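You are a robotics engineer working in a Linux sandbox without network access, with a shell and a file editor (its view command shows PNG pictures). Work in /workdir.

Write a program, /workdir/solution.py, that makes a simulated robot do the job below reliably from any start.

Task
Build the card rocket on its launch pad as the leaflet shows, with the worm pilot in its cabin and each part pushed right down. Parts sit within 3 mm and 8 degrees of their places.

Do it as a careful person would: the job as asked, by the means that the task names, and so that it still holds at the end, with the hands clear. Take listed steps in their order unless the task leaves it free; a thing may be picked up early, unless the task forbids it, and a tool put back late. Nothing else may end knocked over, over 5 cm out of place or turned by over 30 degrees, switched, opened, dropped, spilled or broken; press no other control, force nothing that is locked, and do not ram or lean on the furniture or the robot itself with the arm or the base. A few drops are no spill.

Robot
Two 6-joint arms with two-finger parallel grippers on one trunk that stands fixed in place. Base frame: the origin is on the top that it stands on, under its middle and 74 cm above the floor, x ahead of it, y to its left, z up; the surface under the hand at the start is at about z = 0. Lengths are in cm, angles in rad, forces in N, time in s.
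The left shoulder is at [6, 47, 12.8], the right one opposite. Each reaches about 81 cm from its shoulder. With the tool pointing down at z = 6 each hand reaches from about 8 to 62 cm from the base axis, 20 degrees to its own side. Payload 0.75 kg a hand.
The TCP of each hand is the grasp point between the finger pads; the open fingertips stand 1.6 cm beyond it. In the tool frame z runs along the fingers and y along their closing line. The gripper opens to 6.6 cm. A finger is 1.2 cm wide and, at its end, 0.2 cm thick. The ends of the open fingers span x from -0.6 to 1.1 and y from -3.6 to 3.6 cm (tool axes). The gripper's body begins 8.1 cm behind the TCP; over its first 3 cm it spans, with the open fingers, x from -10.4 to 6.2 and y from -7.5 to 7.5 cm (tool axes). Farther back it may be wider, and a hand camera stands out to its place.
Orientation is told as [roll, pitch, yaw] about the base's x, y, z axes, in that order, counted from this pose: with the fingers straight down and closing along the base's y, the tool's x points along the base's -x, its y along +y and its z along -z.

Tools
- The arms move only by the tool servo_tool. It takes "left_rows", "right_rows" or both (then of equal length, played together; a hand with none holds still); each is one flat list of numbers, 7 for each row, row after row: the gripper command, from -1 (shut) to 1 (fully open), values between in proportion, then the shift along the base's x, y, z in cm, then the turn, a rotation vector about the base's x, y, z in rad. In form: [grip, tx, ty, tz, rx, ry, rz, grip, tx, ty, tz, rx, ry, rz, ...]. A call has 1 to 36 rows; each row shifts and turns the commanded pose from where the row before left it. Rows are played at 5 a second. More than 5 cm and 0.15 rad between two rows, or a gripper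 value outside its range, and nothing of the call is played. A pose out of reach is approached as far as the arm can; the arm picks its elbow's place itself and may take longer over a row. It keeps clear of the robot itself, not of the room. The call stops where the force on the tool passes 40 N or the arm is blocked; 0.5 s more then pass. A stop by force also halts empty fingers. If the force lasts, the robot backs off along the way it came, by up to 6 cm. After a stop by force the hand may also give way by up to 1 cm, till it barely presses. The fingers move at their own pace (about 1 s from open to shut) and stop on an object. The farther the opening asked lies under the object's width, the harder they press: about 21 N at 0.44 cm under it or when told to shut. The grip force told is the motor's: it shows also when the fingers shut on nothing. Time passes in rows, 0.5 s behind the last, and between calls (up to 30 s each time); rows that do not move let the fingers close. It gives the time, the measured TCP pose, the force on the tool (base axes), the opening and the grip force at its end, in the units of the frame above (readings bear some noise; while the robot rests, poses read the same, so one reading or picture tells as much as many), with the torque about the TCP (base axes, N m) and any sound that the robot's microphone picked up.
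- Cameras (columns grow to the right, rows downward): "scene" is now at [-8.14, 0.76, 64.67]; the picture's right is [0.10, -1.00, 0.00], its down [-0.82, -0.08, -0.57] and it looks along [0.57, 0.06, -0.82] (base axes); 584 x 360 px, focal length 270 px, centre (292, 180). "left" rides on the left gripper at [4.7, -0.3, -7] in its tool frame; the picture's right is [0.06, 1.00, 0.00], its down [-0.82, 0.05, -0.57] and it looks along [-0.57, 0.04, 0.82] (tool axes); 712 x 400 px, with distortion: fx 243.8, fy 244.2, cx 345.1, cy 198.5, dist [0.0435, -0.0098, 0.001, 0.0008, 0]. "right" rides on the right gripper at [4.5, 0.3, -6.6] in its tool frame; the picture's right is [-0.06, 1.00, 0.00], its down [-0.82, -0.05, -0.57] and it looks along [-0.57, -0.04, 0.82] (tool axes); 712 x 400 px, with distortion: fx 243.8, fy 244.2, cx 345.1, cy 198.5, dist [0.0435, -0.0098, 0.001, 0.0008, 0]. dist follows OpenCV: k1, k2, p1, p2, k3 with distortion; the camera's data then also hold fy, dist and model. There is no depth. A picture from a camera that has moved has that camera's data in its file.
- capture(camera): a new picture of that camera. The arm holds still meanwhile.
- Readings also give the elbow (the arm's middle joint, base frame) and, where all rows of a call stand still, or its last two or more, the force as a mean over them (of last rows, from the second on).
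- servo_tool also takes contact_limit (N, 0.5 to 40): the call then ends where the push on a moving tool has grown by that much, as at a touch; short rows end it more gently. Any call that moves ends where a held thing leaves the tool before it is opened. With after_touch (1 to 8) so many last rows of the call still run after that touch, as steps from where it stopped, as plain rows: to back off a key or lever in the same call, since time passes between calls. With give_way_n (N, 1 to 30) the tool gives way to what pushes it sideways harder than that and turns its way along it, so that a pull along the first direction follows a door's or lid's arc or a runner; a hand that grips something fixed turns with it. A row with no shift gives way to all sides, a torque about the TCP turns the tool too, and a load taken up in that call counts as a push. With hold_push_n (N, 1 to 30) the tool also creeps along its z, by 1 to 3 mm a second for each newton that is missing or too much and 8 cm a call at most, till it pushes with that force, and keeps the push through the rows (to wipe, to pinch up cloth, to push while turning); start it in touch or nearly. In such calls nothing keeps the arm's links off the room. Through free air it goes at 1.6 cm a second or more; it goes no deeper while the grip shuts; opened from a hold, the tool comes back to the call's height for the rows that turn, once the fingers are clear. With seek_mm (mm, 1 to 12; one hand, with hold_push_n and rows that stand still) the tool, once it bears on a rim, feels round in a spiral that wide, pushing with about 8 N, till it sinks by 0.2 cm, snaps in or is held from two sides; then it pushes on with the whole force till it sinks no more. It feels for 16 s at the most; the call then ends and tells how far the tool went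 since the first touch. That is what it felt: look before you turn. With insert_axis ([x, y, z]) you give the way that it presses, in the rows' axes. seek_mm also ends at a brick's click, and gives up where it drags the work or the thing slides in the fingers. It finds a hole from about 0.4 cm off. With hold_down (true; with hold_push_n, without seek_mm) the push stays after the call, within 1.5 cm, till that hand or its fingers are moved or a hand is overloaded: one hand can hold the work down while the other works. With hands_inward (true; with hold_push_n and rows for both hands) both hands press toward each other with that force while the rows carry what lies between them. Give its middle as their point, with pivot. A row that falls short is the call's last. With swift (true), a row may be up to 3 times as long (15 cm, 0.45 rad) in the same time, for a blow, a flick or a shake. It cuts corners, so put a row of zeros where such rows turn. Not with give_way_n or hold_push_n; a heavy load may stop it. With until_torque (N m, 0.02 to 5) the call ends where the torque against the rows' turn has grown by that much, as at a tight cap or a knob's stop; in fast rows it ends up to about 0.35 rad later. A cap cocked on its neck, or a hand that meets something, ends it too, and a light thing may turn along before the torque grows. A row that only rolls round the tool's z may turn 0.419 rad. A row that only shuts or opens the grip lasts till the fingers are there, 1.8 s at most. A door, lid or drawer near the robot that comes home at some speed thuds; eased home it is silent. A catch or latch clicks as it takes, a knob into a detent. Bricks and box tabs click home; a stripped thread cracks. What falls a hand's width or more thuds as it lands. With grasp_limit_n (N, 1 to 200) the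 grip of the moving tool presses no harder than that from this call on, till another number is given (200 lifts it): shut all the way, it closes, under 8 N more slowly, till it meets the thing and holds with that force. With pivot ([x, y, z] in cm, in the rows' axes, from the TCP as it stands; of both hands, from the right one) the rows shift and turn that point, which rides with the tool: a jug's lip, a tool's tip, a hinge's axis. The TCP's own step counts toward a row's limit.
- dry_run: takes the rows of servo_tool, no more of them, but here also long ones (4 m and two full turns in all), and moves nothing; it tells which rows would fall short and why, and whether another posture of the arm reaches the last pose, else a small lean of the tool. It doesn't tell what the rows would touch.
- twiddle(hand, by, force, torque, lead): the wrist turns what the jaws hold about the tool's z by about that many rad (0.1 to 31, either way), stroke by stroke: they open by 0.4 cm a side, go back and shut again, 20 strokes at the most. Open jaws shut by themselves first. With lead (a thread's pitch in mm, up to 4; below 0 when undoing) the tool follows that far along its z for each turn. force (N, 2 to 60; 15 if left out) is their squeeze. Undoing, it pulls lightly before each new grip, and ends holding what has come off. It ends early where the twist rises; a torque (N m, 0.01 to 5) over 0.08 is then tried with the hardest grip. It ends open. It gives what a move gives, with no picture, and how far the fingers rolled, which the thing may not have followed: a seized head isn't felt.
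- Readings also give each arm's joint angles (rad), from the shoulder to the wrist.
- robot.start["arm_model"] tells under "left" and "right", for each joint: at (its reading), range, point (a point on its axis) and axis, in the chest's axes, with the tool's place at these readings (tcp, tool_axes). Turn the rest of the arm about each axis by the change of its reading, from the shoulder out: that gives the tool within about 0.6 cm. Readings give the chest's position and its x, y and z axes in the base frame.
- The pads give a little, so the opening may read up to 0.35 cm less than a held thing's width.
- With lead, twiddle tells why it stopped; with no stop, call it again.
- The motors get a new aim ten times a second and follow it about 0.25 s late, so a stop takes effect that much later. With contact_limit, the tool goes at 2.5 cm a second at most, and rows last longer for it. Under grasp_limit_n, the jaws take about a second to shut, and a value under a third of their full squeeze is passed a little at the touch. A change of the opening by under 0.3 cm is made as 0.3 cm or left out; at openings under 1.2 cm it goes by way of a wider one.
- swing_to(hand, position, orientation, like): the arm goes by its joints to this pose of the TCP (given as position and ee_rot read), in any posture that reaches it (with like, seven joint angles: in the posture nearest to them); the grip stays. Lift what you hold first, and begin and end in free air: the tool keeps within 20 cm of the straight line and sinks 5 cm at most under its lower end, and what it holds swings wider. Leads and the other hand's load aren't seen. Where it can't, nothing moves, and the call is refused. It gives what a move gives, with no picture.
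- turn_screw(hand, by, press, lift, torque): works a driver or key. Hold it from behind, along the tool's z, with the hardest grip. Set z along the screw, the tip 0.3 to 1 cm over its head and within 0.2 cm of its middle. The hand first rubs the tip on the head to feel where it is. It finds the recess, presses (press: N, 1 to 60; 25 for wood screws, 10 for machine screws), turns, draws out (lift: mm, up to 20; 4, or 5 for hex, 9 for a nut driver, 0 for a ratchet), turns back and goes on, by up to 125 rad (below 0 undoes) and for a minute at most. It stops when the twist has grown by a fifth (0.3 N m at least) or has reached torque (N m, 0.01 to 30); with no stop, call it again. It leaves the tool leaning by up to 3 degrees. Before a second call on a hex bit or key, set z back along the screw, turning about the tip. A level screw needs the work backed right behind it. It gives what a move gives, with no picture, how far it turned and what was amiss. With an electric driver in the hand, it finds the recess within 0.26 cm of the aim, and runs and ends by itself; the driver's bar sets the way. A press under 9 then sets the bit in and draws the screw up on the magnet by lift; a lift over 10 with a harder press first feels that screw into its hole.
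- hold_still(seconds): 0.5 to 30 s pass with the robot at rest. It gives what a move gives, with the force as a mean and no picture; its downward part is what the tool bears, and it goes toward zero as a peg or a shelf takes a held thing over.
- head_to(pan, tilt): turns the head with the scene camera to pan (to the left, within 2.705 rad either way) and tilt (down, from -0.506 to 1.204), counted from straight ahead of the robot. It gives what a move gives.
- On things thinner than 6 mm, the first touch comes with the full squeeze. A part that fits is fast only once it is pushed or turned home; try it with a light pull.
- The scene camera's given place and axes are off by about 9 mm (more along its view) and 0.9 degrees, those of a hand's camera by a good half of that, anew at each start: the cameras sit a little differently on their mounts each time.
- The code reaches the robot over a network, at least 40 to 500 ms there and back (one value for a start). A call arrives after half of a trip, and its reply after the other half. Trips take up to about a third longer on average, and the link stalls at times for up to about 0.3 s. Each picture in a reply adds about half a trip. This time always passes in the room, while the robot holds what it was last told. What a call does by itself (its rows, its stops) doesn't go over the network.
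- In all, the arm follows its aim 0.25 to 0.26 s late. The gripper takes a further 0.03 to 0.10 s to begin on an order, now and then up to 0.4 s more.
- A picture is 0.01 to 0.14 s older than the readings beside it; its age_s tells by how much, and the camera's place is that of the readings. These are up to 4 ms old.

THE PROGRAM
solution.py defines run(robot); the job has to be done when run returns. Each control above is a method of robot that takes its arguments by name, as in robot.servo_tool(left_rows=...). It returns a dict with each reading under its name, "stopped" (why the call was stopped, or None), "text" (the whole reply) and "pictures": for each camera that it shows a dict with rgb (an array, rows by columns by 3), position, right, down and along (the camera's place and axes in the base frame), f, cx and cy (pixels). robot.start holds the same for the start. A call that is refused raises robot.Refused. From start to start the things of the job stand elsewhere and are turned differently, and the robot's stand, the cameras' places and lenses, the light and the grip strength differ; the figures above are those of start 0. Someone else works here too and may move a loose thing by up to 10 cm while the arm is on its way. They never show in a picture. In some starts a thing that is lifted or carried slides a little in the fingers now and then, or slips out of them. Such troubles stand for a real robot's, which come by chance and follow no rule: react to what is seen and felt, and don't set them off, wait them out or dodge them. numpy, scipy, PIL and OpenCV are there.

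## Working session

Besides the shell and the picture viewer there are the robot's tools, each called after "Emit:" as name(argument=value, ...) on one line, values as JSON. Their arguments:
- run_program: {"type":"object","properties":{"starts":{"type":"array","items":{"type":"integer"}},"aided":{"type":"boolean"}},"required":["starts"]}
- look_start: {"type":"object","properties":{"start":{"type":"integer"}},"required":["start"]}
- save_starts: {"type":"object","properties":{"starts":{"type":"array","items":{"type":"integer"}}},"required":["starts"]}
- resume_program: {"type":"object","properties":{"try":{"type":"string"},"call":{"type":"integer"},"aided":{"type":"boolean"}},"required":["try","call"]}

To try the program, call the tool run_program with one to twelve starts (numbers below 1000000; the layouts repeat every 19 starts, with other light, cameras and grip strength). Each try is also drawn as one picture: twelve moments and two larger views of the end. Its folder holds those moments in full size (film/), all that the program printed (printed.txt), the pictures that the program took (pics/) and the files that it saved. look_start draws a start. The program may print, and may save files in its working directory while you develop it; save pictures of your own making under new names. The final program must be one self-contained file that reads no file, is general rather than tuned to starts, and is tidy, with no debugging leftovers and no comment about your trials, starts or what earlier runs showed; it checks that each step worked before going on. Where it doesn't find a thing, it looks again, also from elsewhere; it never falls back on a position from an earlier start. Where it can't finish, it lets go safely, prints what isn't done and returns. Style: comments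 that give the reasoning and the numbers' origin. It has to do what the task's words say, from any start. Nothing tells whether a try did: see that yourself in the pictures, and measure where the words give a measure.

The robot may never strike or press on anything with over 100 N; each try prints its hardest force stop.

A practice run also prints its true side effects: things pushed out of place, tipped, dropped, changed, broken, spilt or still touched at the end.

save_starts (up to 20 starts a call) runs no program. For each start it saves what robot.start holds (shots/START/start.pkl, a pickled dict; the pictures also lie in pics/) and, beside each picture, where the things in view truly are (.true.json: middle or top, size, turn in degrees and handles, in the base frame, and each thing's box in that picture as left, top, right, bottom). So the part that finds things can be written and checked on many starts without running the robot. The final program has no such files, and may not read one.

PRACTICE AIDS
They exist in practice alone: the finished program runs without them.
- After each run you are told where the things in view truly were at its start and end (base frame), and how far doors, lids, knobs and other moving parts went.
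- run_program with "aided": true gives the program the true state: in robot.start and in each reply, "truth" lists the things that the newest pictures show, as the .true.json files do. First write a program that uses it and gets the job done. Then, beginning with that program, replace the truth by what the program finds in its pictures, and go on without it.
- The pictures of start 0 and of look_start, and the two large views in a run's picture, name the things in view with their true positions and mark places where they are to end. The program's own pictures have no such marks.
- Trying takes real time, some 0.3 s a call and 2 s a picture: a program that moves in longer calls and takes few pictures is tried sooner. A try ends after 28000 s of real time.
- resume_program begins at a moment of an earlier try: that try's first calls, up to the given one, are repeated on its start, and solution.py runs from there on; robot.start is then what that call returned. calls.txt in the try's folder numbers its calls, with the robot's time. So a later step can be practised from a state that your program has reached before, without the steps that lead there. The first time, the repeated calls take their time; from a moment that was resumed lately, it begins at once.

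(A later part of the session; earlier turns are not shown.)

```bash
cd /workdir/dev; cat p4_view.py p5_arm.py
```

```text
# ---------------------------------------------------------------- pictures

FIXED = np.zeros(6)


def loose(shift, tilt, yaw=None, rise=None):
    """How far (standard deviations) a fit may shift and turn something in its own axes."""
    return np.array([shift, shift, shift if rise is None else rise,
                     tilt, tilt, tilt if yaw is None else yaw], float)


class Body:
    """A shape at a pose. A fit may move it by `spread`, and moves it along with its carrier."""

    def __init__(self, shape, T, spread=FIXED, carrier=None):
        self.shape, self.pose, self.spread, self.carrier = shape, T, spread, carrier


class View(Body):
    """One picture with its lens, its camera's pose and each paint's likeness."""

    def __init__(self, picture, white=None):
        axes = np.column_stack([picture[k] for k in ("right", "down", "along")])
        super().__init__(None, pose(Rotation.from_matrix(axes).as_matrix(), picture["position"]))
        self.fingers = []               # (shape, pose in the camera) of what rides with it
        self.rgb = np.asarray(picture["rgb"], np.float32)
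        self.focal = np.array([picture["f"], picture.get("fy", picture["f"])], float)
        # The lens data count from the picture's corner, the arrays from the first pixel's middle.
        self.centre = np.array([picture["cx"], picture["cy"]], float) - 0.5
        self.dist = np.array(picture.get("dist", np.zeros(5)), float)
        self.size = np.array(self.rgb.shape[1::-1])
        self.white = self.find_white() if white is None else white
        self.likeness = paint_likeness(cv2.GaussianBlur(self.rgb, (0, 0), 0.7) / self.white)

    def find_white(self):
        """The camera's colour cast, from the table, wall and paper, which are bright and grey."""
        pixels = self.rgb[::3, ::3].reshape(-1, 3)
        top = pixels.max(1)
        pale = (top > 90) & (top < 245) & (pixels.min(1) > 0.65 * top)
        pale &= pixels[:, 0] > 0.9 * pixels[:, 1]
        if pale.sum() < 100:
            return np.ones(3, np.float32)
        return np.median(pixels[pale] / pixels[pale, 1:2], axis=0)

    def project(self, points):
        depth = np.maximum(points[..., 2], 1e-3)
        x, y = points[..., 0] / depth, points[..., 1] / depth
        k1, k2, p1, p2, k3 = self.dist
        r2 = np.minimum(x * x + y * y, 3.5)     # the lens formula folds back beyond the corners
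        gain = 1 + r2 * (k1 + r2 * (k2 + r2 * k3))
        return np.stack([x * gain + 2 * p1 * x * y + p2 * (r2 + 2 * x * x),
                         y * gain + 2 * p2 * x * y + p1 * (r2 + 2 * y * y)],
                        -1) * self.focal + self.centre

    def rays(self, pixels):
        flat = ((np.asarray(pixels, float) - self.centre) / self.focal).reshape(-1, 1, 2)
        flat = cv2.undistortPoints(flat, np.eye(3), self.dist).reshape(-1, 2)
        return np.column_stack([flat, np.ones(len(flat))])

    def holds(self, pixels, margin=3):
        return ((pixels > margin) & (pixels < self.size - 1 - margin)).all(-1)

    def colours(self, pixels):
        return cv2.remap(self.rgb, pixels.astype(np.float32), None, cv2.INTER_CUBIC,
                         borderMode=cv2.BORDER_REPLICATE)

    def suits(self, own, other, pixels):
        """How well pixels suit one side of an edge between two paints."""
        column, row = np.moveaxis(np.clip(np.rint(pixels), 0, self.size - 1).astype(int), -1, 0)
        return np.where(own == NONE, 1 - OWN_COLOUR[other] * self.likeness[other, row, column],
                        self.likeness[own, row, column])


def cast(bodies, rays):
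    """Depth and paint of the first face on each ray. Bodies: (shape, pose in the camera)."""
    depth, paint = np.full(len(rays), np.inf), np.full(len(rays), NONE)
    for shape, T in bodies:
        a, b, c = np.moveaxis(apply(T, shape.triangles), 1, 0)
        ab = np.cross(a, b)
        volume = (ab * c).sum(1)
        front = np.flatnonzero(volume < 0)
        a, b, c = a[front], b[front], c[front]
        u, v, w = rays @ ab[front].T, rays @ np.cross(b, c).T, rays @ np.cross(c, a).T
        ray, face = np.nonzero((u < 0) & (v < 0) & (w < 0))
        hit = volume[front[face]] / (u[ray, face] + v[ray, face] + w[ray, face])
        order = np.argsort(-hit)
        order = order[hit[order] < depth[ray[order]]]
        depth[ray[order]] = hit[order]
        paint[ray[order]] = shape.triangle_paints[front[face[order]]]
    return depth, paint


class Outline:
    """Points along the edges of one body that a view should show, with the paints beside them."""

    def __init__(self, view, shape, T, bodies, spacing=3.0):
        lines, paints = shape.lines(inverse(T)[:3, 3])
        ends = apply(T, lines)
        pixels = np.minimum(np.linalg.norm(np.diff(view.project(ends), axis=1)[:, 0], axis=1), 600)
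        total = np.r_[0, np.cumsum(pixels + 1e-6)]
        steps = np.arange(spacing / 2, total[-1], spacing)
        line = np.searchsorted(total, steps) - 1
        share = ((steps - total[line]) / (pixels[line] + 1e-6))[:, None]
        points = lines[line, 0] * (1 - share) + lines[line, 1] * share
        seen = apply(T, points)
        at = view.project(seen)
        along = unit(view.project(seen + 0.01 * unit(ends[line, 1] - ends[line, 0])) - at)
        across = np.column_stack([-along[:, 1], along[:, 0]])
        paints = paints[line]
        keep = np.flatnonzero(view.holds(at) & (seen[:, 2] > 1))
        if len(keep):
            rays = [seen[keep] / seen[keep, 2:]] + [
                view.rays(at[keep] + step * across[keep]) for step in (-1.8, 1.8)]
            depth, paint = cast(bodies, np.concatenate(rays))
            beside = paint.reshape(3, -1)[1:].T
            paints[keep] = np.where(paints[keep] < 0, beside, paints[keep])
            shown = depth[:len(keep)] > seen[keep, 2] - 0.08
            if FINGER not in shape.triangle_paints:
                shown &= (beside != FINGER).all(1)
            keep = keep[shown & (paints[keep] != NONE).any(1)]
        self.view, self.points, self.at = view, points[keep], at[keep]
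        self.along, self.across, self.paints = along[keep], across[keep], paints[keep]
        self.crease = self.paints[:, 0] == self.paints[:, 1]

    def strength(self, offsets):
        """How sharp and how well coloured an edge lies at offsets across each point.

        The offsets are half a pixel apart; the outermost four on each side get no answer.
        """
        spots = self.at[:, None] + offsets[:, None] * self.across[:, None]
        colours = sum(self.view.colours(spots + step * self.along[:, None])
                      for step in (-1.2, 0, 1.2)) / 3
        slope = np.linalg.norm(colours[:, 6:-2] - colours[:, 2:-6]
                               + colours[:, 5:-3] - colours[:, 3:-5], axis=2) / 3
        left, right = self.paints[:, :1], self.paints[:, 1:]
        return slope, (self.view.suits(left, right, spots[:, :-8])
                       * self.view.suits(right, left, spots[:, 8:]))

    def match(self, reach):
        """Find each point's edge within reach (pixels): its offset and a weight from 0 to 1."""
        self.offset, self.weight = np.zeros((2, len(self.at)))
        if not len(self.at):
            return
        offsets = np.arange(-reach - 2.5, reach + 2.6, 0.5)
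        slope, suits = self.strength(offsets)
        before, here, after = slope[:, :-2], slope[:, 1:-1], slope[:, 2:]
        offsets = offsets[5:-5]
        # Picture grain makes slopes of about 2 grey levels a pixel, true edges of 5 to 50.
        merit = ((here >= before) & (here > after)) * suits[:, 1:-1] * here ** 2 / (here ** 2 + 25)
        best = (np.arange(len(merit)),
                (merit * here ** 0.3 / (1 + (1.5 * offsets / reach) ** 2)).argmax(1))
        bend = np.minimum(before[best] - 2 * here[best] + after[best], -1e-6)
        self.offset = offsets[best[1]] + np.clip(0.25 * (before - after)[best] / bend, -0.25, 0.25)
        self.weight = merit[best] * np.where(self.crease, 0.5 * (reach <= 3), 1.0)

    def errors(self, T):
        moved = self.view.project(apply(T, self.points)) - self.at
        return (moved * self.across).sum(1) - self.offset


class Fit:
    """Least-squares fit of bodies and cameras, so that the bodies' edges fall on the pictures'.

    Edges are sought within each of the reaches (pixels) in turn. `hiding` only covers things.
    """

    def __init__(self, views, bodies, hiding=(), reaches=(8, 5, 3, 2, 2), spacing=3.0):
        self.movable = [thing for thing in [*views, *bodies] if thing.spread.any()]
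        self.spread = np.concatenate([thing.spread for thing in self.movable] + [[]])
        self.pairs = list(itertools.product(views, bodies))
        self.x = np.zeros(len(self.spread))     # in units of the spread
        for reach in reaches:
            self.outlines = []
            for view in views:
                seen = [(body.shape, self.in_view(view, body, self.x))
                        for body in [*bodies, *hiding]]
                self.outlines += [Outline(view, *own, seen + view.fingers, spacing)
                                  for own in seen[:len(bodies)]]
            for outline in self.outlines:
                outline.match(reach)
            if self.movable:
                self.improve(reach)

    def improve(self, reach):
        weight = np.concatenate([outline.weight for outline in self.outlines])
        error = self.errors(self.x)
        slopes = np.column_stack([(self.errors(self.x + step) - error) * 1e3 if spread
                                  else 0 * error for step, spread
                                  in zip(1e-3 * np.eye(len(self.x)), self.spread)])
        step = np.zeros(len(self.x))
        for tolerance in np.geomspace(reach, max(reach / 4, 0.5), 6):
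            # Neighbouring points err together, so each counts as if it were a pixel out.
            w = weight / (1 + ((error + slopes @ step) / tolerance) ** 2) ** 2
            w = w / max(1, reach / 3) ** 2
            self.normal = slopes.T @ (w[:, None] * slopes) + np.eye(len(step))
            step = -np.linalg.solve(self.normal, slopes.T @ (w * error) + self.x)
        self.x = self.x + step

    def pose(self, thing, x=None):
        x = self.x if x is None else x
        T = thing.pose
        if thing in self.movable:
            T = T @ nudge((x * self.spread)[6 * self.movable.index(thing):])
        if thing.carrier:
            T = self.pose(thing.carrier, x) @ inverse(thing.carrier.pose) @ T
        return T

    def in_view(self, view, body, x):
        return inverse(self.pose(view, x)) @ self.pose(body, x)

    def errors(self, x):
        return np.concatenate([outline.errors(self.in_view(*pair, x))
                               for outline, pair in zip(self.outlines, self.pairs)])

    def hits(self, body, view=None):
        """For each point of a body's outline, whether an edge lies where the fit puts it."""
        return np.concatenate([
            ((outline.weight > 0.2) & (np.abs(outline.errors(self.in_view(*pair, self.x))) < 1))[
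                ~outline.crease]
            for outline, pair in zip(self.outlines, self.pairs)
            if pair[1] is body and view in (None, pair[0])])

    def found(self, body, view=None):
        """The share of a body's outline that was found; a dozen points are too few to tell."""
        hits = self.hits(body, view)
        return hits.sum() / max(len(hits), 16)


def slide_over(view, shape, T, hiding, reach):
    """Slide a body across the view by up to `reach` (cm): its best pose and merit (0 to 1)."""
    to_camera = inverse(view.pose)
    T = to_camera @ T
    bodies = [(shape, T)] + [(body.shape, to_camera @ body.pose) for body in hiding]
    middle = apply(T, shape.points.mean(0))
    scale = view.focal[0] / max(middle[2], 1)   # pixels to the cm
    stride = max(1, round(reach * scale / 10))
    outline = Outline(view, shape, T, bodies + view.fingers, spacing=2.0 + stride)
    use = ~outline.crease
    if use.sum() < 8:
        return view.pose @ T, 0.0
    at, across, paints = outline.at[use], outline.across[use], outline.paints[use]
    steps = stride * np.arange(-10, 11)
    shifts = np.stack(np.meshgrid(steps, steps), -1).reshape(-1, 2)
    sides = [at[:, None] + shifts + k * (1 + 0.7 * stride) * across[:, None] for k in (-1, 1)]
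    contrast = ((view.colours(sides[0]) - view.colours(sides[1])) ** 2).sum(2)
    merit = contrast / (contrast + 15 ** 2)
    for k in (0, 1):
        merit = merit * view.suits(paints[:, k, None], paints[:, 1 - k, None], sides[k])
    merit = merit.mean(0)
    ray = view.rays(view.project(middle) + shifts[merit.argmax()])[0]
    return view.pose @ shifted(T, unit(ray) * length(middle) - middle), float(merit.max())


# ---------------------------------------------------------------- arms

DOWN = np.diag([-1.0, 1.0, -1.0])       # tool axes at roll = pitch = yaw = 0
JOINTS = [0, 1, 3, 4, 5, 6]             # the third of the seven readings is a dummy
FULL_OPENING = 6.6
PINCH = np.array([0.25, 0.0, 1.2])      # the fingers toe in, so they bear here, near their tips
# The joints' springs (N m per rad), from the force that a command beyond a touch gives.
STIFFNESS = np.array([70.0, 265.0, 227.0, 10.0, 37.0, 10.0])


class Trouble(Exception):
    """A step did not work."""


def tool_pose(at, yaw, lean, roll=0.0):
    """The tool pointing down, leant so that the fingers reach out along the yaw."""
    return pose(turn(yaw * Z) @ turn(-lean * Y) @ turn(roll * X) @ DOWN, at)


def between(A, B, share):
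    g = gap(A, B) * share
    return pose(turn(g[3:]) @ A[:3, :3], A[:3, 3] + g[:3])


def box_points(low, high, step):
    """Points on the faces of a box, at most `step` apart."""
    axes = [np.linspace(a, b, math.ceil((b - a) / step) + 1) for a, b in zip(low, high)]
    points = np.array(list(itertools.product(*axes)))
    return points[((points == low) | (points == high)).any(1)]


def finger_points():
    corners = np.array([[(x, y, z) for x in (x0, (x0 + x1) / 2, x1) for y in (y0, y1)]
                        for z, x0, x1, y0, y1 in WHOLE_FINGER])
    return np.concatenate([np.linspace(a, b, 6).reshape(-1, 3)
                           for a, b in zip(corners, corners[1:])])


HAND_POINTS = np.concatenate([box_points(*box, 2.6) for box in HAND_BOXES])
FINGER_POINTS = finger_points()


def hand_points(opening):
    finger = FINGER_POINTS + opening / 2 * Y
    return np.concatenate([finger, finger * [1, -1, 1], HAND_POINTS])


class Arm:
    """One arm. Its `joints` and poses are true ones: the readings plus calibrated offsets."""

    def __init__(self, robot, side):
        self.robot, self.side = robot, side
        start = robot.start
        model = start["arm_model"][side]
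        chest = pose(np.array(start["chest axes"]).T, start["chest position"])
        self.rest = np.array(model["at"])[JOINTS]
        self.limits = np.array(model["range"])[JOINTS]
        self.axes = unit(np.array(model["axis"])[JOINTS]) @ chest[:3, :3].T
        self.points = apply(chest, np.array(model["point"])[JOINTS])
        self.rest_tool = chest @ pose(
            Rotation.from_matrix(np.array(model["tool_axes"]).T).as_matrix(), model["tcp"])
        self.shoulder = self.points[1]
        self.wrist = apply(inverse(self.rest_tool), self.points[4])     # in tool axes
        self.offsets, self.mount_error = np.zeros(6), np.zeros(6)
        self.trail = np.zeros(6)        # how far each joint stays behind its command (friction)
        self.lag = np.zeros(6)          # command minus reading
        self.grip = 1.0
        self.load = None                # the part that it holds, and that part's pose in the tool
        self.hear(start)
        self.first_view = View(start["pictures"][side])
        self.given_mount = inverse(self.chain(self.read)[0]) @ self.first_view.pose

    def links(self, joints):
        """The tool's pose, each joint's axis and a point on each axis."""
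        R, shift, axes, points = np.eye(3), np.zeros(3), [], []
        for axis, point, angle in zip(self.axes, self.points, joints - self.rest):
            axes.append(R @ axis)
            points.append(R @ point + shift)
            R = R @ turn(axis * angle)
            shift = points[-1] - R @ point
        return pose(R, shift) @ self.rest_tool, np.array(axes), np.array(points)

    def chain(self, joints):
        """The tool's pose, and the matrix that turns joint steps into its shift and turn."""
        T, axes, points = self.links(joints)
        return T, np.vstack([np.cross(axes, T[:3, 3] - points).T, axes.T])

    def solve(self, T, joints):
        """The joint angles near the given ones that put the tool at T, or None."""
        for _ in range(25):
            here, slopes = self.chain(joints)
            miss = gap(here, T)
            if length(miss[:3]) < 1e-3 and length(miss[3:]) < 1e-4:
                return joints
            step = np.linalg.lstsq(slopes, miss, rcond=None)[0]
            joints = joints + step * min(1, 0.5 / np.abs(step).max())
        return None

    def azimuth(self, point):
        return heading(point - self.shoulder)

    def stretch(self, T):
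        """Shoulder to wrist; the arm is straight at 60.6."""
        return length(apply(T, self.wrist) - self.shoulder)

    def posture(self, T, near=None):
        """Joint angles for a pose, well within reach and the joints' ranges, or None."""
        if not 16 < self.stretch(T) < 58.5:
            return None
        seed = near
        if near is None:
            swung = wrap(self.azimuth(apply(T, self.wrist)) - self.azimuth(self.points[4]))
            seed = np.array([self.rest[0] + swung * self.axes[0, 2], 0.0, 1.5, 0.0, 1.4, 0.0])
            seed[5] = -gap(self.chain(seed)[0], T)[3:] @ T[:3, 2]
        joints = self.solve(T, seed)
        if joints is None:
            return None
        if near is None:
            if joints[4] < 0:
                joints = joints * [1, 1, 1, 1, -1, 1] + [0, 0, 0, math.pi, 0, math.pi]
            joints = wrap(joints)
        return joints if self.allows(joints) else None

    def allows(self, joints):
        """Control is lost where the arm is straight or the wrist's two rolls line up."""
        inside = np.minimum(joints - self.limits[:, 0], self.limits[:, 1] - joints).min() > 0.1
        return inside and joints[2] > 0.5 and joints[4] > 0.25

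    def room(self, joints, points, solids):
        """How far the forearm, and points that ride with the tool, stay from solids."""
        T, _, hinges = self.links(joints)
        return min(clearance(apply(T, points), solids),
                   clearance(np.linspace(hinges[2], hinges[4], 7), solids) - LIMB)

    def solids(self):
        T, _, hinges = self.links(self.joints)
        forearm = hinges[4] - hinges[2]
        return hand_solids(T) + [box(pose(turn(swing(Z, forearm)), hinges[2]),
                                     [-LIMB, -LIMB, 0], [LIMB, LIMB, length(forearm)])]

    def hear(self, reply):
        def reading(name):
            return np.array(reply[f"{self.side}_{name}"], float)
        T = pose(Rotation.from_euler("xyz", reading("ee_rot")).as_matrix() @ DOWN,
                 reading("position"))
        # Angles read in steps of 0.1 degree (0.0005 rad rms), the position in steps of 0.1 mm.
        joints = reading("joint angles")[JOINTS]
        here, slopes = self.chain(joints)
        sureness = np.repeat([0.1, 1.0], 3)
        self.read = joints + np.linalg.lstsq(
            np.vstack([slopes * sureness[:, None], np.eye(6)]),
            np.r_[gap(here, T) * sureness, np.zeros(6)], rcond=None)[0]
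        self.opening, self.force = float(reading("opening")), reading("wrist_force")

    @property
    def joints(self):
        return self.read + self.offsets

    @property
    def tool(self):
        return self.chain(self.joints)[0]

    @property
    def mount(self):
        return self.given_mount @ nudge(self.mount_error)

    def fingers(self, T, shapes=FINGERS):
        return [(shape, T @ pose(at=side * self.opening / 2 * Y))
                for shape, side in zip(shapes, (1, -1))]

    def look(self):
        """A picture from the hand's camera, with the readings and the tool's pose that go with it."""
        view = View(self.robot.capture(camera=self.side)["pictures"][self.side],
                    self.first_view.white)
        view.read = self.solve(view.pose @ inverse(self.given_mount), self.read)
        view.tool = self.chain(view.read + self.offsets)[0]
        view.pose = view.tool @ self.mount
        view.fingers = self.fingers(inverse(self.mount))
        return view

    def play(self, commands, **options):
        """Send the command through true joint positions."""
        commands = [q - self.offsets for q in commands]
        poses = [self.chain(q)[0] for q in [self.read + self.lag] + commands]
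        rows = []
        for A, B in zip(poses, poses[1:]):
            step = gap(A, B)
            count = math.ceil(max(length(step[:3]) / 4.9, length(step[3:]) / 0.148, 1))
            rows += [[float(self.grip)] + (step / count).tolist()] * count
        for first in range(0, len(rows), 36):
            flat = [value for row in rows[first:first + 36] for value in row]
            reply = self.robot.servo_tool(**{f"{self.side}_rows": flat}, **options)
            self.hear(reply)
            if reply["stopped"] or "out of reach" in reply["text"]:
                self.lag = np.zeros(6)  # the robot has taken its command back to where it is
                raise Trouble(f"the {self.side} arm stopped: {reply['stopped'] or 'out of reach'}")
        self.lag = commands[-1] - self.read

    def follow(self, path):
        """Go through joint positions, leading each joint by its trail."""
        # Lag beyond the trail is no friction: the robot's command has drifted from our sum.
        self.lag = lead = np.clip(self.lag, -self.trail, self.trail)
        commands = []
        for before, q in zip([self.joints] + path, path):
            step = q - before
            lead = lead + (np.sign(step) * self.trail - lead) * np.minimum(np.abs(step) / 0.001, 1)
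            commands.append(q + lead)
        self.play(commands)

    def sweep(self, stops):
        """Joint positions on straight lines between stops, about 3 cm of the tool's way apart."""
        path = []
        for a, b in zip(stops, stops[1:]):
            count = math.ceil(max(np.abs((b - a) / [0.06, 0.06, 0.08, 0.12, 0.12, 0.13]).max(), 1))
            path += list(np.linspace(a, b, count + 1)[1:]) + [b]    # a pause keeps the corner
        return path[:-1]

    def move(self, goal, pace=1.5):
        """Take the tool along a straight line, by `pace` cm a row."""
        start, path = self.tool, [self.joints]
        step = gap(start, goal)
        count = math.ceil(max(length(step[:3]) / pace, length(step[3:]) / 0.08, 1))
        for k in range(1, count + 1):
            path.append(self.solve(between(start, goal, k / count), path[-1]))
            if path[-1] is None:
                raise Trouble(f"the {self.side} arm cannot reach that far")
        self.follow(path[1:])

    def settle(self, goal, within, point=PINCH):
        """Correct until a point of the tool is at its goal; returns what is left."""
        for _ in range(5):
            here = self.tool
            miss = apply(goal, point) - apply(here, point)
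            # The wrist's joints jerk by 0.007 rad, so smaller turns are better left alone.
            aligned = length(gap(here, goal)[3:]) < 0.015
            if aligned and length(miss * [1, 1, 0.4]) < within:
                break
            self.move(shifted(here, miss) if aligned else goal, 0.5)
        return miss

    def push(self, goal, force):
        """Command a pose, and so much beyond it that the springs press down with a force."""
        joints = self.solve(goal, self.joints)
        if joints is None:
            raise Trouble(f"the {self.side} arm cannot reach that far")
        wrench = np.r_[-Z, np.cross(goal[:3, :3] @ PINCH, -Z)]
        torques = self.chain(joints)[1].T @ wrench / 100
        lead = np.clip(self.lag, -self.trail, self.trail)
        lead[1] = self.trail[1]         # the shoulder, which sticks most, is on its way down
        self.play([joints + lead + force * torques / STIFFNESS] * 2)

    def relax(self):
        """Take the springs' load off what the hand presses on."""
        self.play([self.joints + np.clip(self.lag, -self.trail / 2, self.trail / 2)])

    def measure_trail(self):
        """Swing all joints a little both ways: their lags differ by twice the trail."""
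        middle, lags = self.joints, []
        swing_by = np.array([0.03, -0.04, -0.04, 0.05, 0.05, 0.05])     # upward first
        for a, b in ((0, 1.2), (1.2, 0), (0, 1.2), (1.2, 0)):
            self.play(list(middle + np.outer(np.linspace(a, b, 5)[1:], swing_by)))
            lags.append(self.lag * np.sign(swing_by) * np.sign(b - a))
        self.trail = np.clip(np.mean(lags, axis=0), 0.001, 0.03)
        self.lag = -self.trail * np.sign(swing_by)

    def set_opening(self, width, **options):
        self.grip = np.clip(2 * width / FULL_OPENING - 1, -1, 1)
        self.play([self.joints + self.lag] * 3, **options)
```

```bash
cd /workdir/dev; cat p6_room.py p7_see.py
```

```text
# ---------------------------------------------------------------- the room

LIMB = 4.0      # half the forearm's thickness, with its motors
WALL = -58.0    # the wall on the right stands at y = -60 or beyond; the elbow is 2 cm thicker


def box(T, low, high):
    """A solid: the pose of its middle, its half sizes, and whether it is round about its z."""
    low, high = np.array(low, float), np.array(high, float)
    return T @ pose(at=(low + high) / 2), (high - low) / 2, False


def hand_solids(tool):
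    open_fingers = [([-2.5, -6.5, -8], [2.5, 6.5, -2]), ([-1.5, -5, -2], [1.5, 5, 1.6])]
    return [box(tool, *corners) for corners in HAND_BOXES + open_fingers]


def clearance(points, solids):
    """The least distance from points to solids (below zero inside them)."""
    least = np.inf
    for T, half, is_round in solids:
        p = np.abs((points - T[:3, 3]) @ T[:3, :3])
        beyond = (np.column_stack([np.hypot(p[:, 0], p[:, 1]), p[:, 2]]) - half[1:] if is_round
                  else p - half)
        outside = np.sqrt((np.maximum(beyond, 0) ** 2).sum(1))
        least = min(least, (outside + np.minimum(beyond.max(1), 0)).min())
    return least


class Room:
    """What is known of the table, and moving the arms without touching any of it."""

    def __init__(self, robot):
        self.robot = robot
        self.arms = [Arm(robot, side) for side in ("left", "right")]
        self.board = None               # the pose of the board: its mat, racks and leaflet
        self.pad, self.parts = make_pad(), make_parts()
        self.built = []                 # the parts that sit on the pad

    def other(self, arm):
        return self.arms[arm is self.arms[0]]

    def things(self, without=()):
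        """The pad and the parts, as far as they are known and not in a hand."""
        held = [arm.load[0] for arm in self.arms if arm.load]
        return [thing for thing in [self.pad] + self.parts
                if thing.pose is not None and thing not in held and thing not in without]

    def ground(self):
        solids = [box(pose(), [-200, -200, -10], [200, 200, 0])]
        if self.board is not None:
            solids.append(box(self.board, np.r_[-MAT_HALF, 0], np.r_[MAT_HALF, MAT_TOP]))
        return solids

    def fixtures(self):
        """The wall, the head's pole (with the distance that the robot keeps), leaflet and racks."""
        solids = [box(pose(), [-200, -200, 0], [200, WALL, 200]),
                  (pose(at=[-2, 0, 30]), np.array([6.0, 6.0, 30.0]), True)]
        if self.board is not None:
            solids += [box(self.board @ LEAFLET, [0, -21, 0], [8, 21, 29.7])]
            solids += [box(self.board @ T, [-0.85, -5.5, 0], [0.85, 5.5, 2.3]) for T in RACKS]
        return solids

    def obstacles(self, without=()):
        return self.fixtures() + [thing.solid() for thing in self.things(without)]

    def floor(self, points, under=None):
        """The height of what a thing at these places stands on."""
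        height = MAT_TOP * (np.abs(apply(inverse(self.board), points)[..., :2]) < MAT_HALF).all(-1)
        if under is not self.pad and self.pad.pose is not None:
            on_pad = np.abs(apply(inverse(self.pad.pose), points)[..., :2]) < self.pad.half[:2]
            height = np.where(on_pad.all(-1), MAT_TOP + PAD_HEIGHT, height)
        return height

    def room_for(self, arm, more=()):
        """A function that tells how much room the arm and its load have in a posture."""
        points = hand_points(arm.opening)
        if arm.load:
            part, held = arm.load
            points = np.concatenate([points, apply(held, part.plain.points[::3])])
        solids = self.ground() + self.obstacles() + self.other(arm).solids() + list(more)
        return lambda joints: arm.room(joints, points, solids)

    def route(self, arm, goal):
        """Joint positions on a free way to a posture, or None."""
        room, start = self.room_for(arm), arm.joints
        ends = [(arm.chain(q)[0][:3, 3], room(q)) for q in (start, goal)]

        def free(joints):
            # Two centimetres cover the sag and the corners cut; near tight ends less must do.
            at = arm.chain(joints)[0][:3, 3]
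            needed = min([2.0] + [had - 0.2 + 0.2 * length(at - end) for end, had in ends])
            return arm.allows(joints) and room(joints) > needed
        # The straight way first, then ever wider detours, most of them upward.
        chance = np.random.default_rng(0)
        for size in np.linspace(0, 1, 300):
            detours = size * chance.normal([0, -0.3, -0.25, 0, 0, 0], [0.3, 0.3, 0.4, 0, 0.2, 0],
                                           (2, 6))
            stops = [start + detours[0], goal + detours[1]] if size else []
            if all(map(free, stops)):
                path = arm.sweep([start] + stops + [goal])
                if all(map(free, path[:-1])):
                    return path
        return None

    def go(self, arm, joints):
        path = None if joints is None else self.route(arm, joints)
        if path is None:
            raise Trouble(f"no free way for the {arm.side} arm")
        arm.follow(path)

    def park(self, arm):
        """High up beside the board, out of the head camera's and the other arm's way."""
        at = arm.shoulder * [1, 0.7, 0] + [22, 0, 24]
        joints = arm.posture(tool_pose(at, arm.azimuth(at), 0.1))
        if np.abs(joints - arm.joints).max() > 0.1:
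            self.go(arm, joints)

    def aim(self, arm, target, distance, yaw, lean, roll=0.0, margin=2.0, more=()):
        """Point the arm's camera at a target, from as near the wished side as is free."""
        room = self.room_for(arm, more)
        in_the_way = self.obstacles() + self.other(arm).solids() + list(more)
        # The fingers leave the picture free up to 0.45 rad from the tool's z; aim at the middle.
        sight = np.array([-math.sin(0.25), 0, math.cos(0.25)])
        changes = itertools.product((0, 3, 7), np.arange(-8, 9) * 0.2, np.arange(-5, 3) * 0.15)
        for farther, aside, tilt in sorted(changes, key=lambda c: length(np.divide(c, [12, 1, 0.6]))):
            T = tool_pose([0, 0, 0], yaw + aside, min(lean + tilt, 1.0), roll)
            T = shifted(T, target - apply(T, arm.mount[:3, 3] + (distance + farther) * sight))
            joints = arm.posture(T)
            line = target - np.arange(6, distance, 1.5)[:, None] * (T[:3, :3] @ sight)
            if joints is not None and clearance(line, in_the_way) > 1 and room(joints) > margin:
                path = self.route(arm, joints)
                if path:
                    return arm.follow(path)
        raise Trouble(f"the {arm.side} camera cannot get a view")


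# ---------------------------------------------------------------- finding things

SEEN = 0.6      # the share of its outline that shows that a thing is there


class Survey(Room):
    """Calibrates the arms and cameras on the pad, and finds the things."""

    def __init__(self, robot):
        super().__init__(robot)
        self.head_error = pose()        # the head camera's true pose in its given one

    def look_round(self):
        for arm in self.arms:
            self.park(arm)
        view = View(self.robot.capture(camera="scene")["pictures"]["scene"])
        view.pose = view.pose @ self.head_error
        return view

    def bodies(self, without=()):
        """All that is known and can hide something."""
        return [Body(FITTINGS, self.board)] + [Body(thing.plain, thing.pose)
                                               for thing in self.things(without)]

    def find_board(self, view):
        """The mat is the largest green patch. The leaflet hides its far edge."""
        green = cv2.morphologyEx((view.likeness[MAT] > 0.5).astype(np.uint8), cv2.MORPH_CLOSE,
                                 np.ones((3, 3)))
        count, labels, stats, _ = cv2.connectedComponentsWithStats(green)
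        if count < 2:
            raise Trouble("the board is not in sight")
        pixels = np.argwhere(labels == 1 + stats[1:, cv2.CC_STAT_AREA].argmax())[:, ::-1]
        rays, eye = view.rays(pixels) @ view.pose[:3, :3].T, view.pose[:3, 3]
        points = eye + rays * (MAT_TOP - eye[2]) / rays[:, 2:]
        yaw = wrap(math.radians(cv2.minAreaRect(points[:, :2].astype(np.float32))[2]), math.pi / 2)
        low, high = np.percentile(points @ turn(yaw * Z), [0.5, 99.5], axis=0)
        T = pose(turn(yaw * Z)) @ pose(at=[low[0] + MAT_HALF[0], (low[1] + high[1]) / 2, 0])
        mat = Body(MAT_SHAPE, T, loose(2.0, 0, yaw=0.05, rise=0))
        fit = Fit([view], [mat], [Body(FITTINGS, T, carrier=mat)], reaches=(8, 6, 5, 4))
        self.board = fit.pose(mat)

    def likely_spots(self, thing, view):
        """The free places on the table where the view shows most of a thing's colour."""
        like = np.clip(5 * view.likeness[thing.paint] - 4, 0, 1)
        if thing.paint == WHITE:        # so is the table, but it is plain
            grey = view.rgb.mean(2)
            like = like * np.clip(np.abs(grey - cv2.GaussianBlur(grey, (0, 0), 2)) / 12, 0, 1)
        grid = np.stack(np.meshgrid(np.arange(-10, 62.0), np.arange(-45, 46.0), 0), -1)[:, :, 0]
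        grid[..., 2] = self.floor(grid, thing) + min(thing.half[2], 2.4)
        seen = apply(inverse(view.pose), grid)
        heat = cv2.remap(cv2.GaussianBlur(like, (0, 0), 1.5), view.project(seen).astype(np.float32),
                         None, cv2.INTER_LINEAR) * (seen[..., 2] > 5)
        # What is known already may have the same colour: the leaflet's drawings above all.
        lit = heat > 0.02
        known = [(body.shape, inverse(view.pose) @ body.pose) for body in self.bodies([thing])]
        depth, paint = cast(known + view.fingers, seen[lit] / seen[lit][:, 2:])
        heat[lit] *= (depth > seen[lit][:, 2]) & (paint != thing.paint)
        heat = cv2.GaussianBlur(heat, (0, 0), 0.5 * thing.half[0])
        peaks = (heat == cv2.dilate(heat, np.ones((7, 7)))) & (heat > max(0.03, 0.3 * heat.max()))
        return grid[peaks][np.argsort(-heat[peaks])][:6]

    def stood(self, thing, R, ray_from, ray_to):
        """The pose at which a thing so turned rests with its middle on a ray."""
        rise = -((thing.plain.points - thing.middle) @ R[2]).min()
        centre = ray_to
        for _ in range(2):
            share = (self.floor(centre, thing) + rise - ray_from[2]) / (ray_to[2] - ray_from[2])
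            centre = ray_from + share * (ray_to - ray_from)
        return pose(R, centre - R @ thing.middle)

    def refit(self, thing, T, views, reaches=(8, 5, 3, 2, 2)):
        """Fit a thing that rests near a pose: the share of its outline found, and its pose."""
        if thing is self.pad:
            spread = loose(1.0, 0, yaw=0.1, rise=0)
        else:
            spread = loose(0.5, 0.15, yaw=0 if thing.round else 0.1)
        body = Body(thing.plain, T, spread)
        fit = Fit(views, [body], self.bodies([thing]), reaches, spacing=2.0)
        return min(fit.found(body, view) for view in views), fit.pose(body)

    def search_at(self, thing, view, spot):
        """Try each way of resting near a spot: the share found and the pose of the best."""
        hiding, eye, tries = self.bodies([thing]), view.pose[:3, 3], []
        for R in thing.attitudes(heading(self.board[:, 0])):
            T, merit = slide_over(view, thing.plain, self.stood(thing, R, eye, spot), hiding, 3)
            tries.append((merit, self.stood(thing, R, eye, apply(T, thing.middle))))
        reach = round(2 + 0.5 * view.focal[0] / length(spot - eye))     # half a centimetre
        # Far off, several ways look alike; upright is the likeliest.
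        tries.sort(key=lambda entry: -entry[0] - 0.15 * (tilt_of(entry[1]) < 0.1))
        return max((self.refit(thing, T, [view], (reach, 3, 2, 2)) for _, T in tries[:5]),
                   key=lambda entry: entry[0] + 0.2 / reach * math.cos(tilt_of(entry[1])))

    def search(self, thing, view):
        """The poses at which a view may show a thing, the likeliest first."""
        taken = [other.solid() for other in self.things([thing]) if other not in self.built]
        leaflet = box(self.board @ LEAFLET, [-1, -21, -2], [30, 21, 40])
        finds = []
        for rank, spot in enumerate(self.likely_spots(thing, view)):
            share, T = self.search_at(thing, view, spot)
            LOG('  spot', thing.name, spot, share, apply(T, thing.middle))
            if share > SEEN - 0.1 and clearance(apply(T, [thing.middle]), taken + [leaflet]) > 0:
                finds.append((share - 0.03 * rank, T))
        return [T for _, T in sorted(finds, key=first, reverse=True)]

    def update(self, view):
        """See where the pad and the loose parts are now; somebody may have moved them."""
        def gone(thing):
            if thing.pose is None:
                return True
            share, T = self.refit(thing, thing.pose, [view], (3, 2, 2))
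            LOG('  there', thing.name, share, apply(T, thing.middle) - thing.centre)
            return share < SEEN or length(apply(T, thing.middle) - thing.centre) > 1
        if gone(self.pad):
            self.find_pad(view)
        lost = [part for part in self.parts[len(self.built):] if gone(part)]
        for part in lost:
            part.pose = None
        # The cabin comes last, as it is the likeliest to be mistaken.
        for part in sorted(lost, key=lambda part: part.paint == WHITE):
            part.pose = next(iter(self.search(part, view)), None)

    def move_pad(self, T):
        """The pad is at a new pose, and the rocket with it."""
        for part in self.built:
            part.pose = T @ inverse(self.pad.pose) @ part.pose
        self.pad.pose = T

    def find_pad(self, view):
        finds = self.search(self.pad, view)
        if not finds:
            raise Trouble("the launch pad is not in sight")
        self.move_pad(finds[0])

    def fit_fingers(self, arm):
        """Where the camera sits on the hand, from the fingers: it is off by up to 2 cm."""
        view, fits = arm.first_view, []
        bodies = [Body(*finger) for finger in arm.fingers(pose(), FINGER_ENDS)]
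        view.spread = loose(0.4, 0.01, rise=0.8)
        for along in (-1.6, -0.8, 0, 0.8, 1.6):
            view.pose = arm.given_mount @ pose(at=along * Z)
            fit = Fit([view], bodies, reaches=(16, 12, 8, 5, 3, 2))
            fits.append((np.mean([fit.found(body) for body in bodies]), fit.pose(view), fit.normal))
        share, mount, normal = max(fits, key=first)
        LOG('fingers', arm.side, share, gap(pose(), inverse(arm.given_mount) @ mount))
        if share < 0.4:
            mount, normal = arm.given_mount, np.eye(6)
        return (gap(pose(), inverse(arm.given_mount) @ mount),
                np.linalg.cholesky(normal).T / view.spread)

    def sight_pad(self, view):
        """The pad's pose in a hand camera's view, or None."""
        hiding = self.bodies([self.pad])
        tries = [slide_over(view, self.pad.plain, turned(self.pad.pose, a * Z), hiding, 3)
                 for a in (-0.08, -0.04, 0, 0.04, 0.08)]
        body = Body(self.pad.plain, max(tries, key=lambda entry: entry[1])[0], loose(1.0, 0.05))
        fit = Fit([view], [body], hiding, reaches=(12, 8, 5, 3, 2, 2))
        LOG('sight', fit.found(body), len(fit.hits(body)), gap(self.pad.pose, fit.pose(body)))
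        return inverse(view.pose) @ fit.pose(body) if fit.found(body) > SEEN else None

    def adjust(self, sightings, mounts):
        """Find the joint offsets, camera mounts and pad pose that explain the sightings best."""
        before = self.pad.pose

        def misses(x):
            for arm, values in zip(self.arms, x[3:].reshape(2, 12)):
                arm.offsets, arm.mount_error = values[:6].copy(), values[6:].copy()
            self.pad.pose = before @ pose(turn(x[2] * Z), [x[0], x[1], 0])
            return np.array([gap(arm.chain(view.read + arm.offsets)[0] @ arm.mount @ seen,
                                 self.pad.pose) for arm, view, seen in sightings])

        def residuals(x):
            # Sightings repeat to about 0.7 mm and 0.004 rad; offsets are a few degrees at most.
            return np.concatenate(
                [(misses(x) / np.repeat([0.07, 0.004], 3)).ravel()]
                + [np.r_[arm.offsets / 0.04, 0.5 * sureness @ (arm.mount_error - mount)]
                   for arm, (mount, sureness) in zip(self.arms, mounts)])
        x = np.concatenate([np.zeros(3)] + [np.r_[a.offsets, a.mount_error] for a in self.arms])
        left = misses(least_squares(residuals, x, loss="soft_l1", x_scale="jac", max_nfev=12).x)
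        # All else was placed by the head camera as the pad was, so it moves along.
        change = self.pad.pose @ inverse(before)
        self.board = change @ self.board
        for part in self.things([self.pad]):
            part.pose = change @ part.pose
        return left

    def calibrate_arms(self, mounts):
        """The joints read off by fixed angles. Views of the pad from all round tell them."""
        sightings = []
        for arm in self.arms:
            for k, (distance, yaw, lean, roll) in enumerate([
                    (32, 0, 0.4, 0), (26, 0.7, 0.3, 0.25), (28, 0.3, 0.85, -0.1),
                    (22, -0.3, 0.7, 0.3), (24, -0.8, 0.3, -0.25), (21, 0, 0.1, 0),
                    (34, 0.1, 0.6, -0.35)]):
                top = apply(self.pad.pose, PAD_HEIGHT * Z)
                # Till the first views are in, the hand may be 5 cm from where it seems to be.
                self.aim(arm, top, distance, arm.azimuth(top) + yaw, lean, roll,
                         margin=max(6 - 2 * k, 3))
                if not arm.trail.any():
                    arm.measure_trail()
                    LOG('trail', arm.trail * 1000)
                view = arm.look()
                seen = self.sight_pad(view)
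                if seen is not None:
                    sightings.append((arm, view, seen))
                    misses = self.adjust(sightings, mounts)
            self.park(arm)
            if sum(entry[0] is arm for entry in sightings) < 6:
                raise Trouble("the launch pad was not where it had been seen")
        LOG('calib', len(sightings), np.abs(misses).max(0), misses.std(0))
        for arm in self.arms:
            LOG(arm.side, np.degrees(arm.offsets), arm.mount_error)
        if np.abs(misses[:, :3]).max() > 0.4:
            raise Trouble("the views of the launch pad do not agree")
        return sightings

    def calibrate_head(self, view):
        """Set the head camera right by the pad, which the hands have placed."""
        given = view.pose @ inverse(self.head_error)
        view.spread = loose(1.5, 0.02)
        pad, mat = Body(self.pad.plain, self.pad.pose), Body(MAT_SHAPE, self.board)
        mat.spread = loose(1.0, 0, yaw=0.03, rise=0)
        hiding = [Body(FITTINGS, self.board, carrier=mat)] + self.bodies([self.pad])[1:]
        fit = Fit([view], [pad, mat], hiding, reaches=(6, 4, 3, 2, 2), spacing=2.0)
        LOG('head', fit.found(pad), fit.found(mat), gap(given, fit.pose(view)))
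        self.head_error, self.board = inverse(given) @ fit.pose(view), fit.pose(mat)

    def orient_pad(self, sightings):
        """As in the leaflet, the red card follows the grain (x) and the pilot faces us (y)."""
        side = np.r_[np.arange(-6.5, -1, 0.25), np.arange(1, 6.5, 0.25)]     # beside the slots
        grid = np.stack(np.meshgrid(side, side, PAD_HEIGHT), -1)[:, :, 0]
        ripple = np.zeros(2)
        for _, view, seen in sightings:
            here, *beside = (view.colours(view.project(apply(seen, grid + step))).mean(2)
                             for step in (0 * X, 0.3 * X, 0.3 * Y))
            ripple += np.median(np.abs(np.array(beside) - here), axis=(1, 2))
        LOG('grain', ripple)
        T = turned(self.pad.pose, math.pi / 2 * (ripple[0] > ripple[1]) * Z)
        self.pad.pose = turned(T, math.pi * (T[0, 1] > 0) * Z)

    def prepare(self):
        mounts = [self.fit_fingers(arm) for arm in self.arms]
        for arm, (mount, _) in zip(self.arms, mounts):
            arm.mount_error = mount
        view = self.look_round()
        self.find_board(view)
        self.update(view)
        pad_seen = self.pad.pose
        sightings = self.calibrate_arms(mounts)
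        seen_from = self.pad.pose @ inverse(pad_seen) @ view.pose
        self.head_error = self.head_error @ inverse(view.pose) @ seen_from
        view.pose = seen_from
        self.calibrate_head(view)
        self.orient_pad(sightings)

    def spin(self, part, T, views, hiding):
        """Turn a round part about its axis till its slits, windows or eyes are where they show."""
        def merit(angle):
            body = Body(part.shape, T @ pose(turn(angle * Z)))
            fit = Fit(views, [body], hiding, reaches=(2,), spacing=1.5)
            return sum((outline.weight[~outline.crease] - 0.4).sum() for outline in fit.outlines)
        angles = np.arange(0, part.period, min(0.15, part.period / 16))
        merits = np.array([merit(angle) for angle in angles])
        LOG('spin', part.name, merits.max() - np.median(merits), (merits - np.median(merits)).round())
        return T @ pose(turn(angles[merits.argmax()] * Z))

    def inspect(self, part):
        """Look at a part closely from two sides. False if it is not where it was seen."""
        spot, views = part.centre, []
        arm = min(self.arms, key=lambda arm: length(arm.shoulder - spot))
        self.park(self.other(arm))
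        arm.set_opening(FULL_OPENING)
        # From the robot's side first, where the cards in their racks show their faces.
        side = math.copysign(1, arm.shoulder[1])
        for distance, yaw, lean in ((20, 0.8 * side, 0.5), (17, -0.4 * side * part.round, 0.3)):
            self.aim(arm, spot, distance, arm.azimuth(spot) + yaw, lean)
            views.append(arm.look())
            if len(views) == 1:
                share, T = self.search_at(part, views[0], spot)
            else:
                share, T = self.refit(part, T, views)
            spot = apply(T, part.middle)
            LOG('inspect', part.name, share, spot, math.degrees(tilt_of(T)))
            if share < SEEN - 0.1:
                return False
        if part.marked:
            T = self.spin(part, T, views, self.bodies([part]))
        part.pose, part.views = T, views
        return True

    def locate(self, part):
        """Find a part's exact pose."""
        view = self.look_round()
        self.update(view)
        if part.pose is not None and self.inspect(part):
            return
        view = self.look_round()
        part.pose = None
        for part.pose in self.search(part, view):
            if self.inspect(part):
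                return
        part.pose = None
        raise Trouble(f"the {part.name} is not in sight")
```

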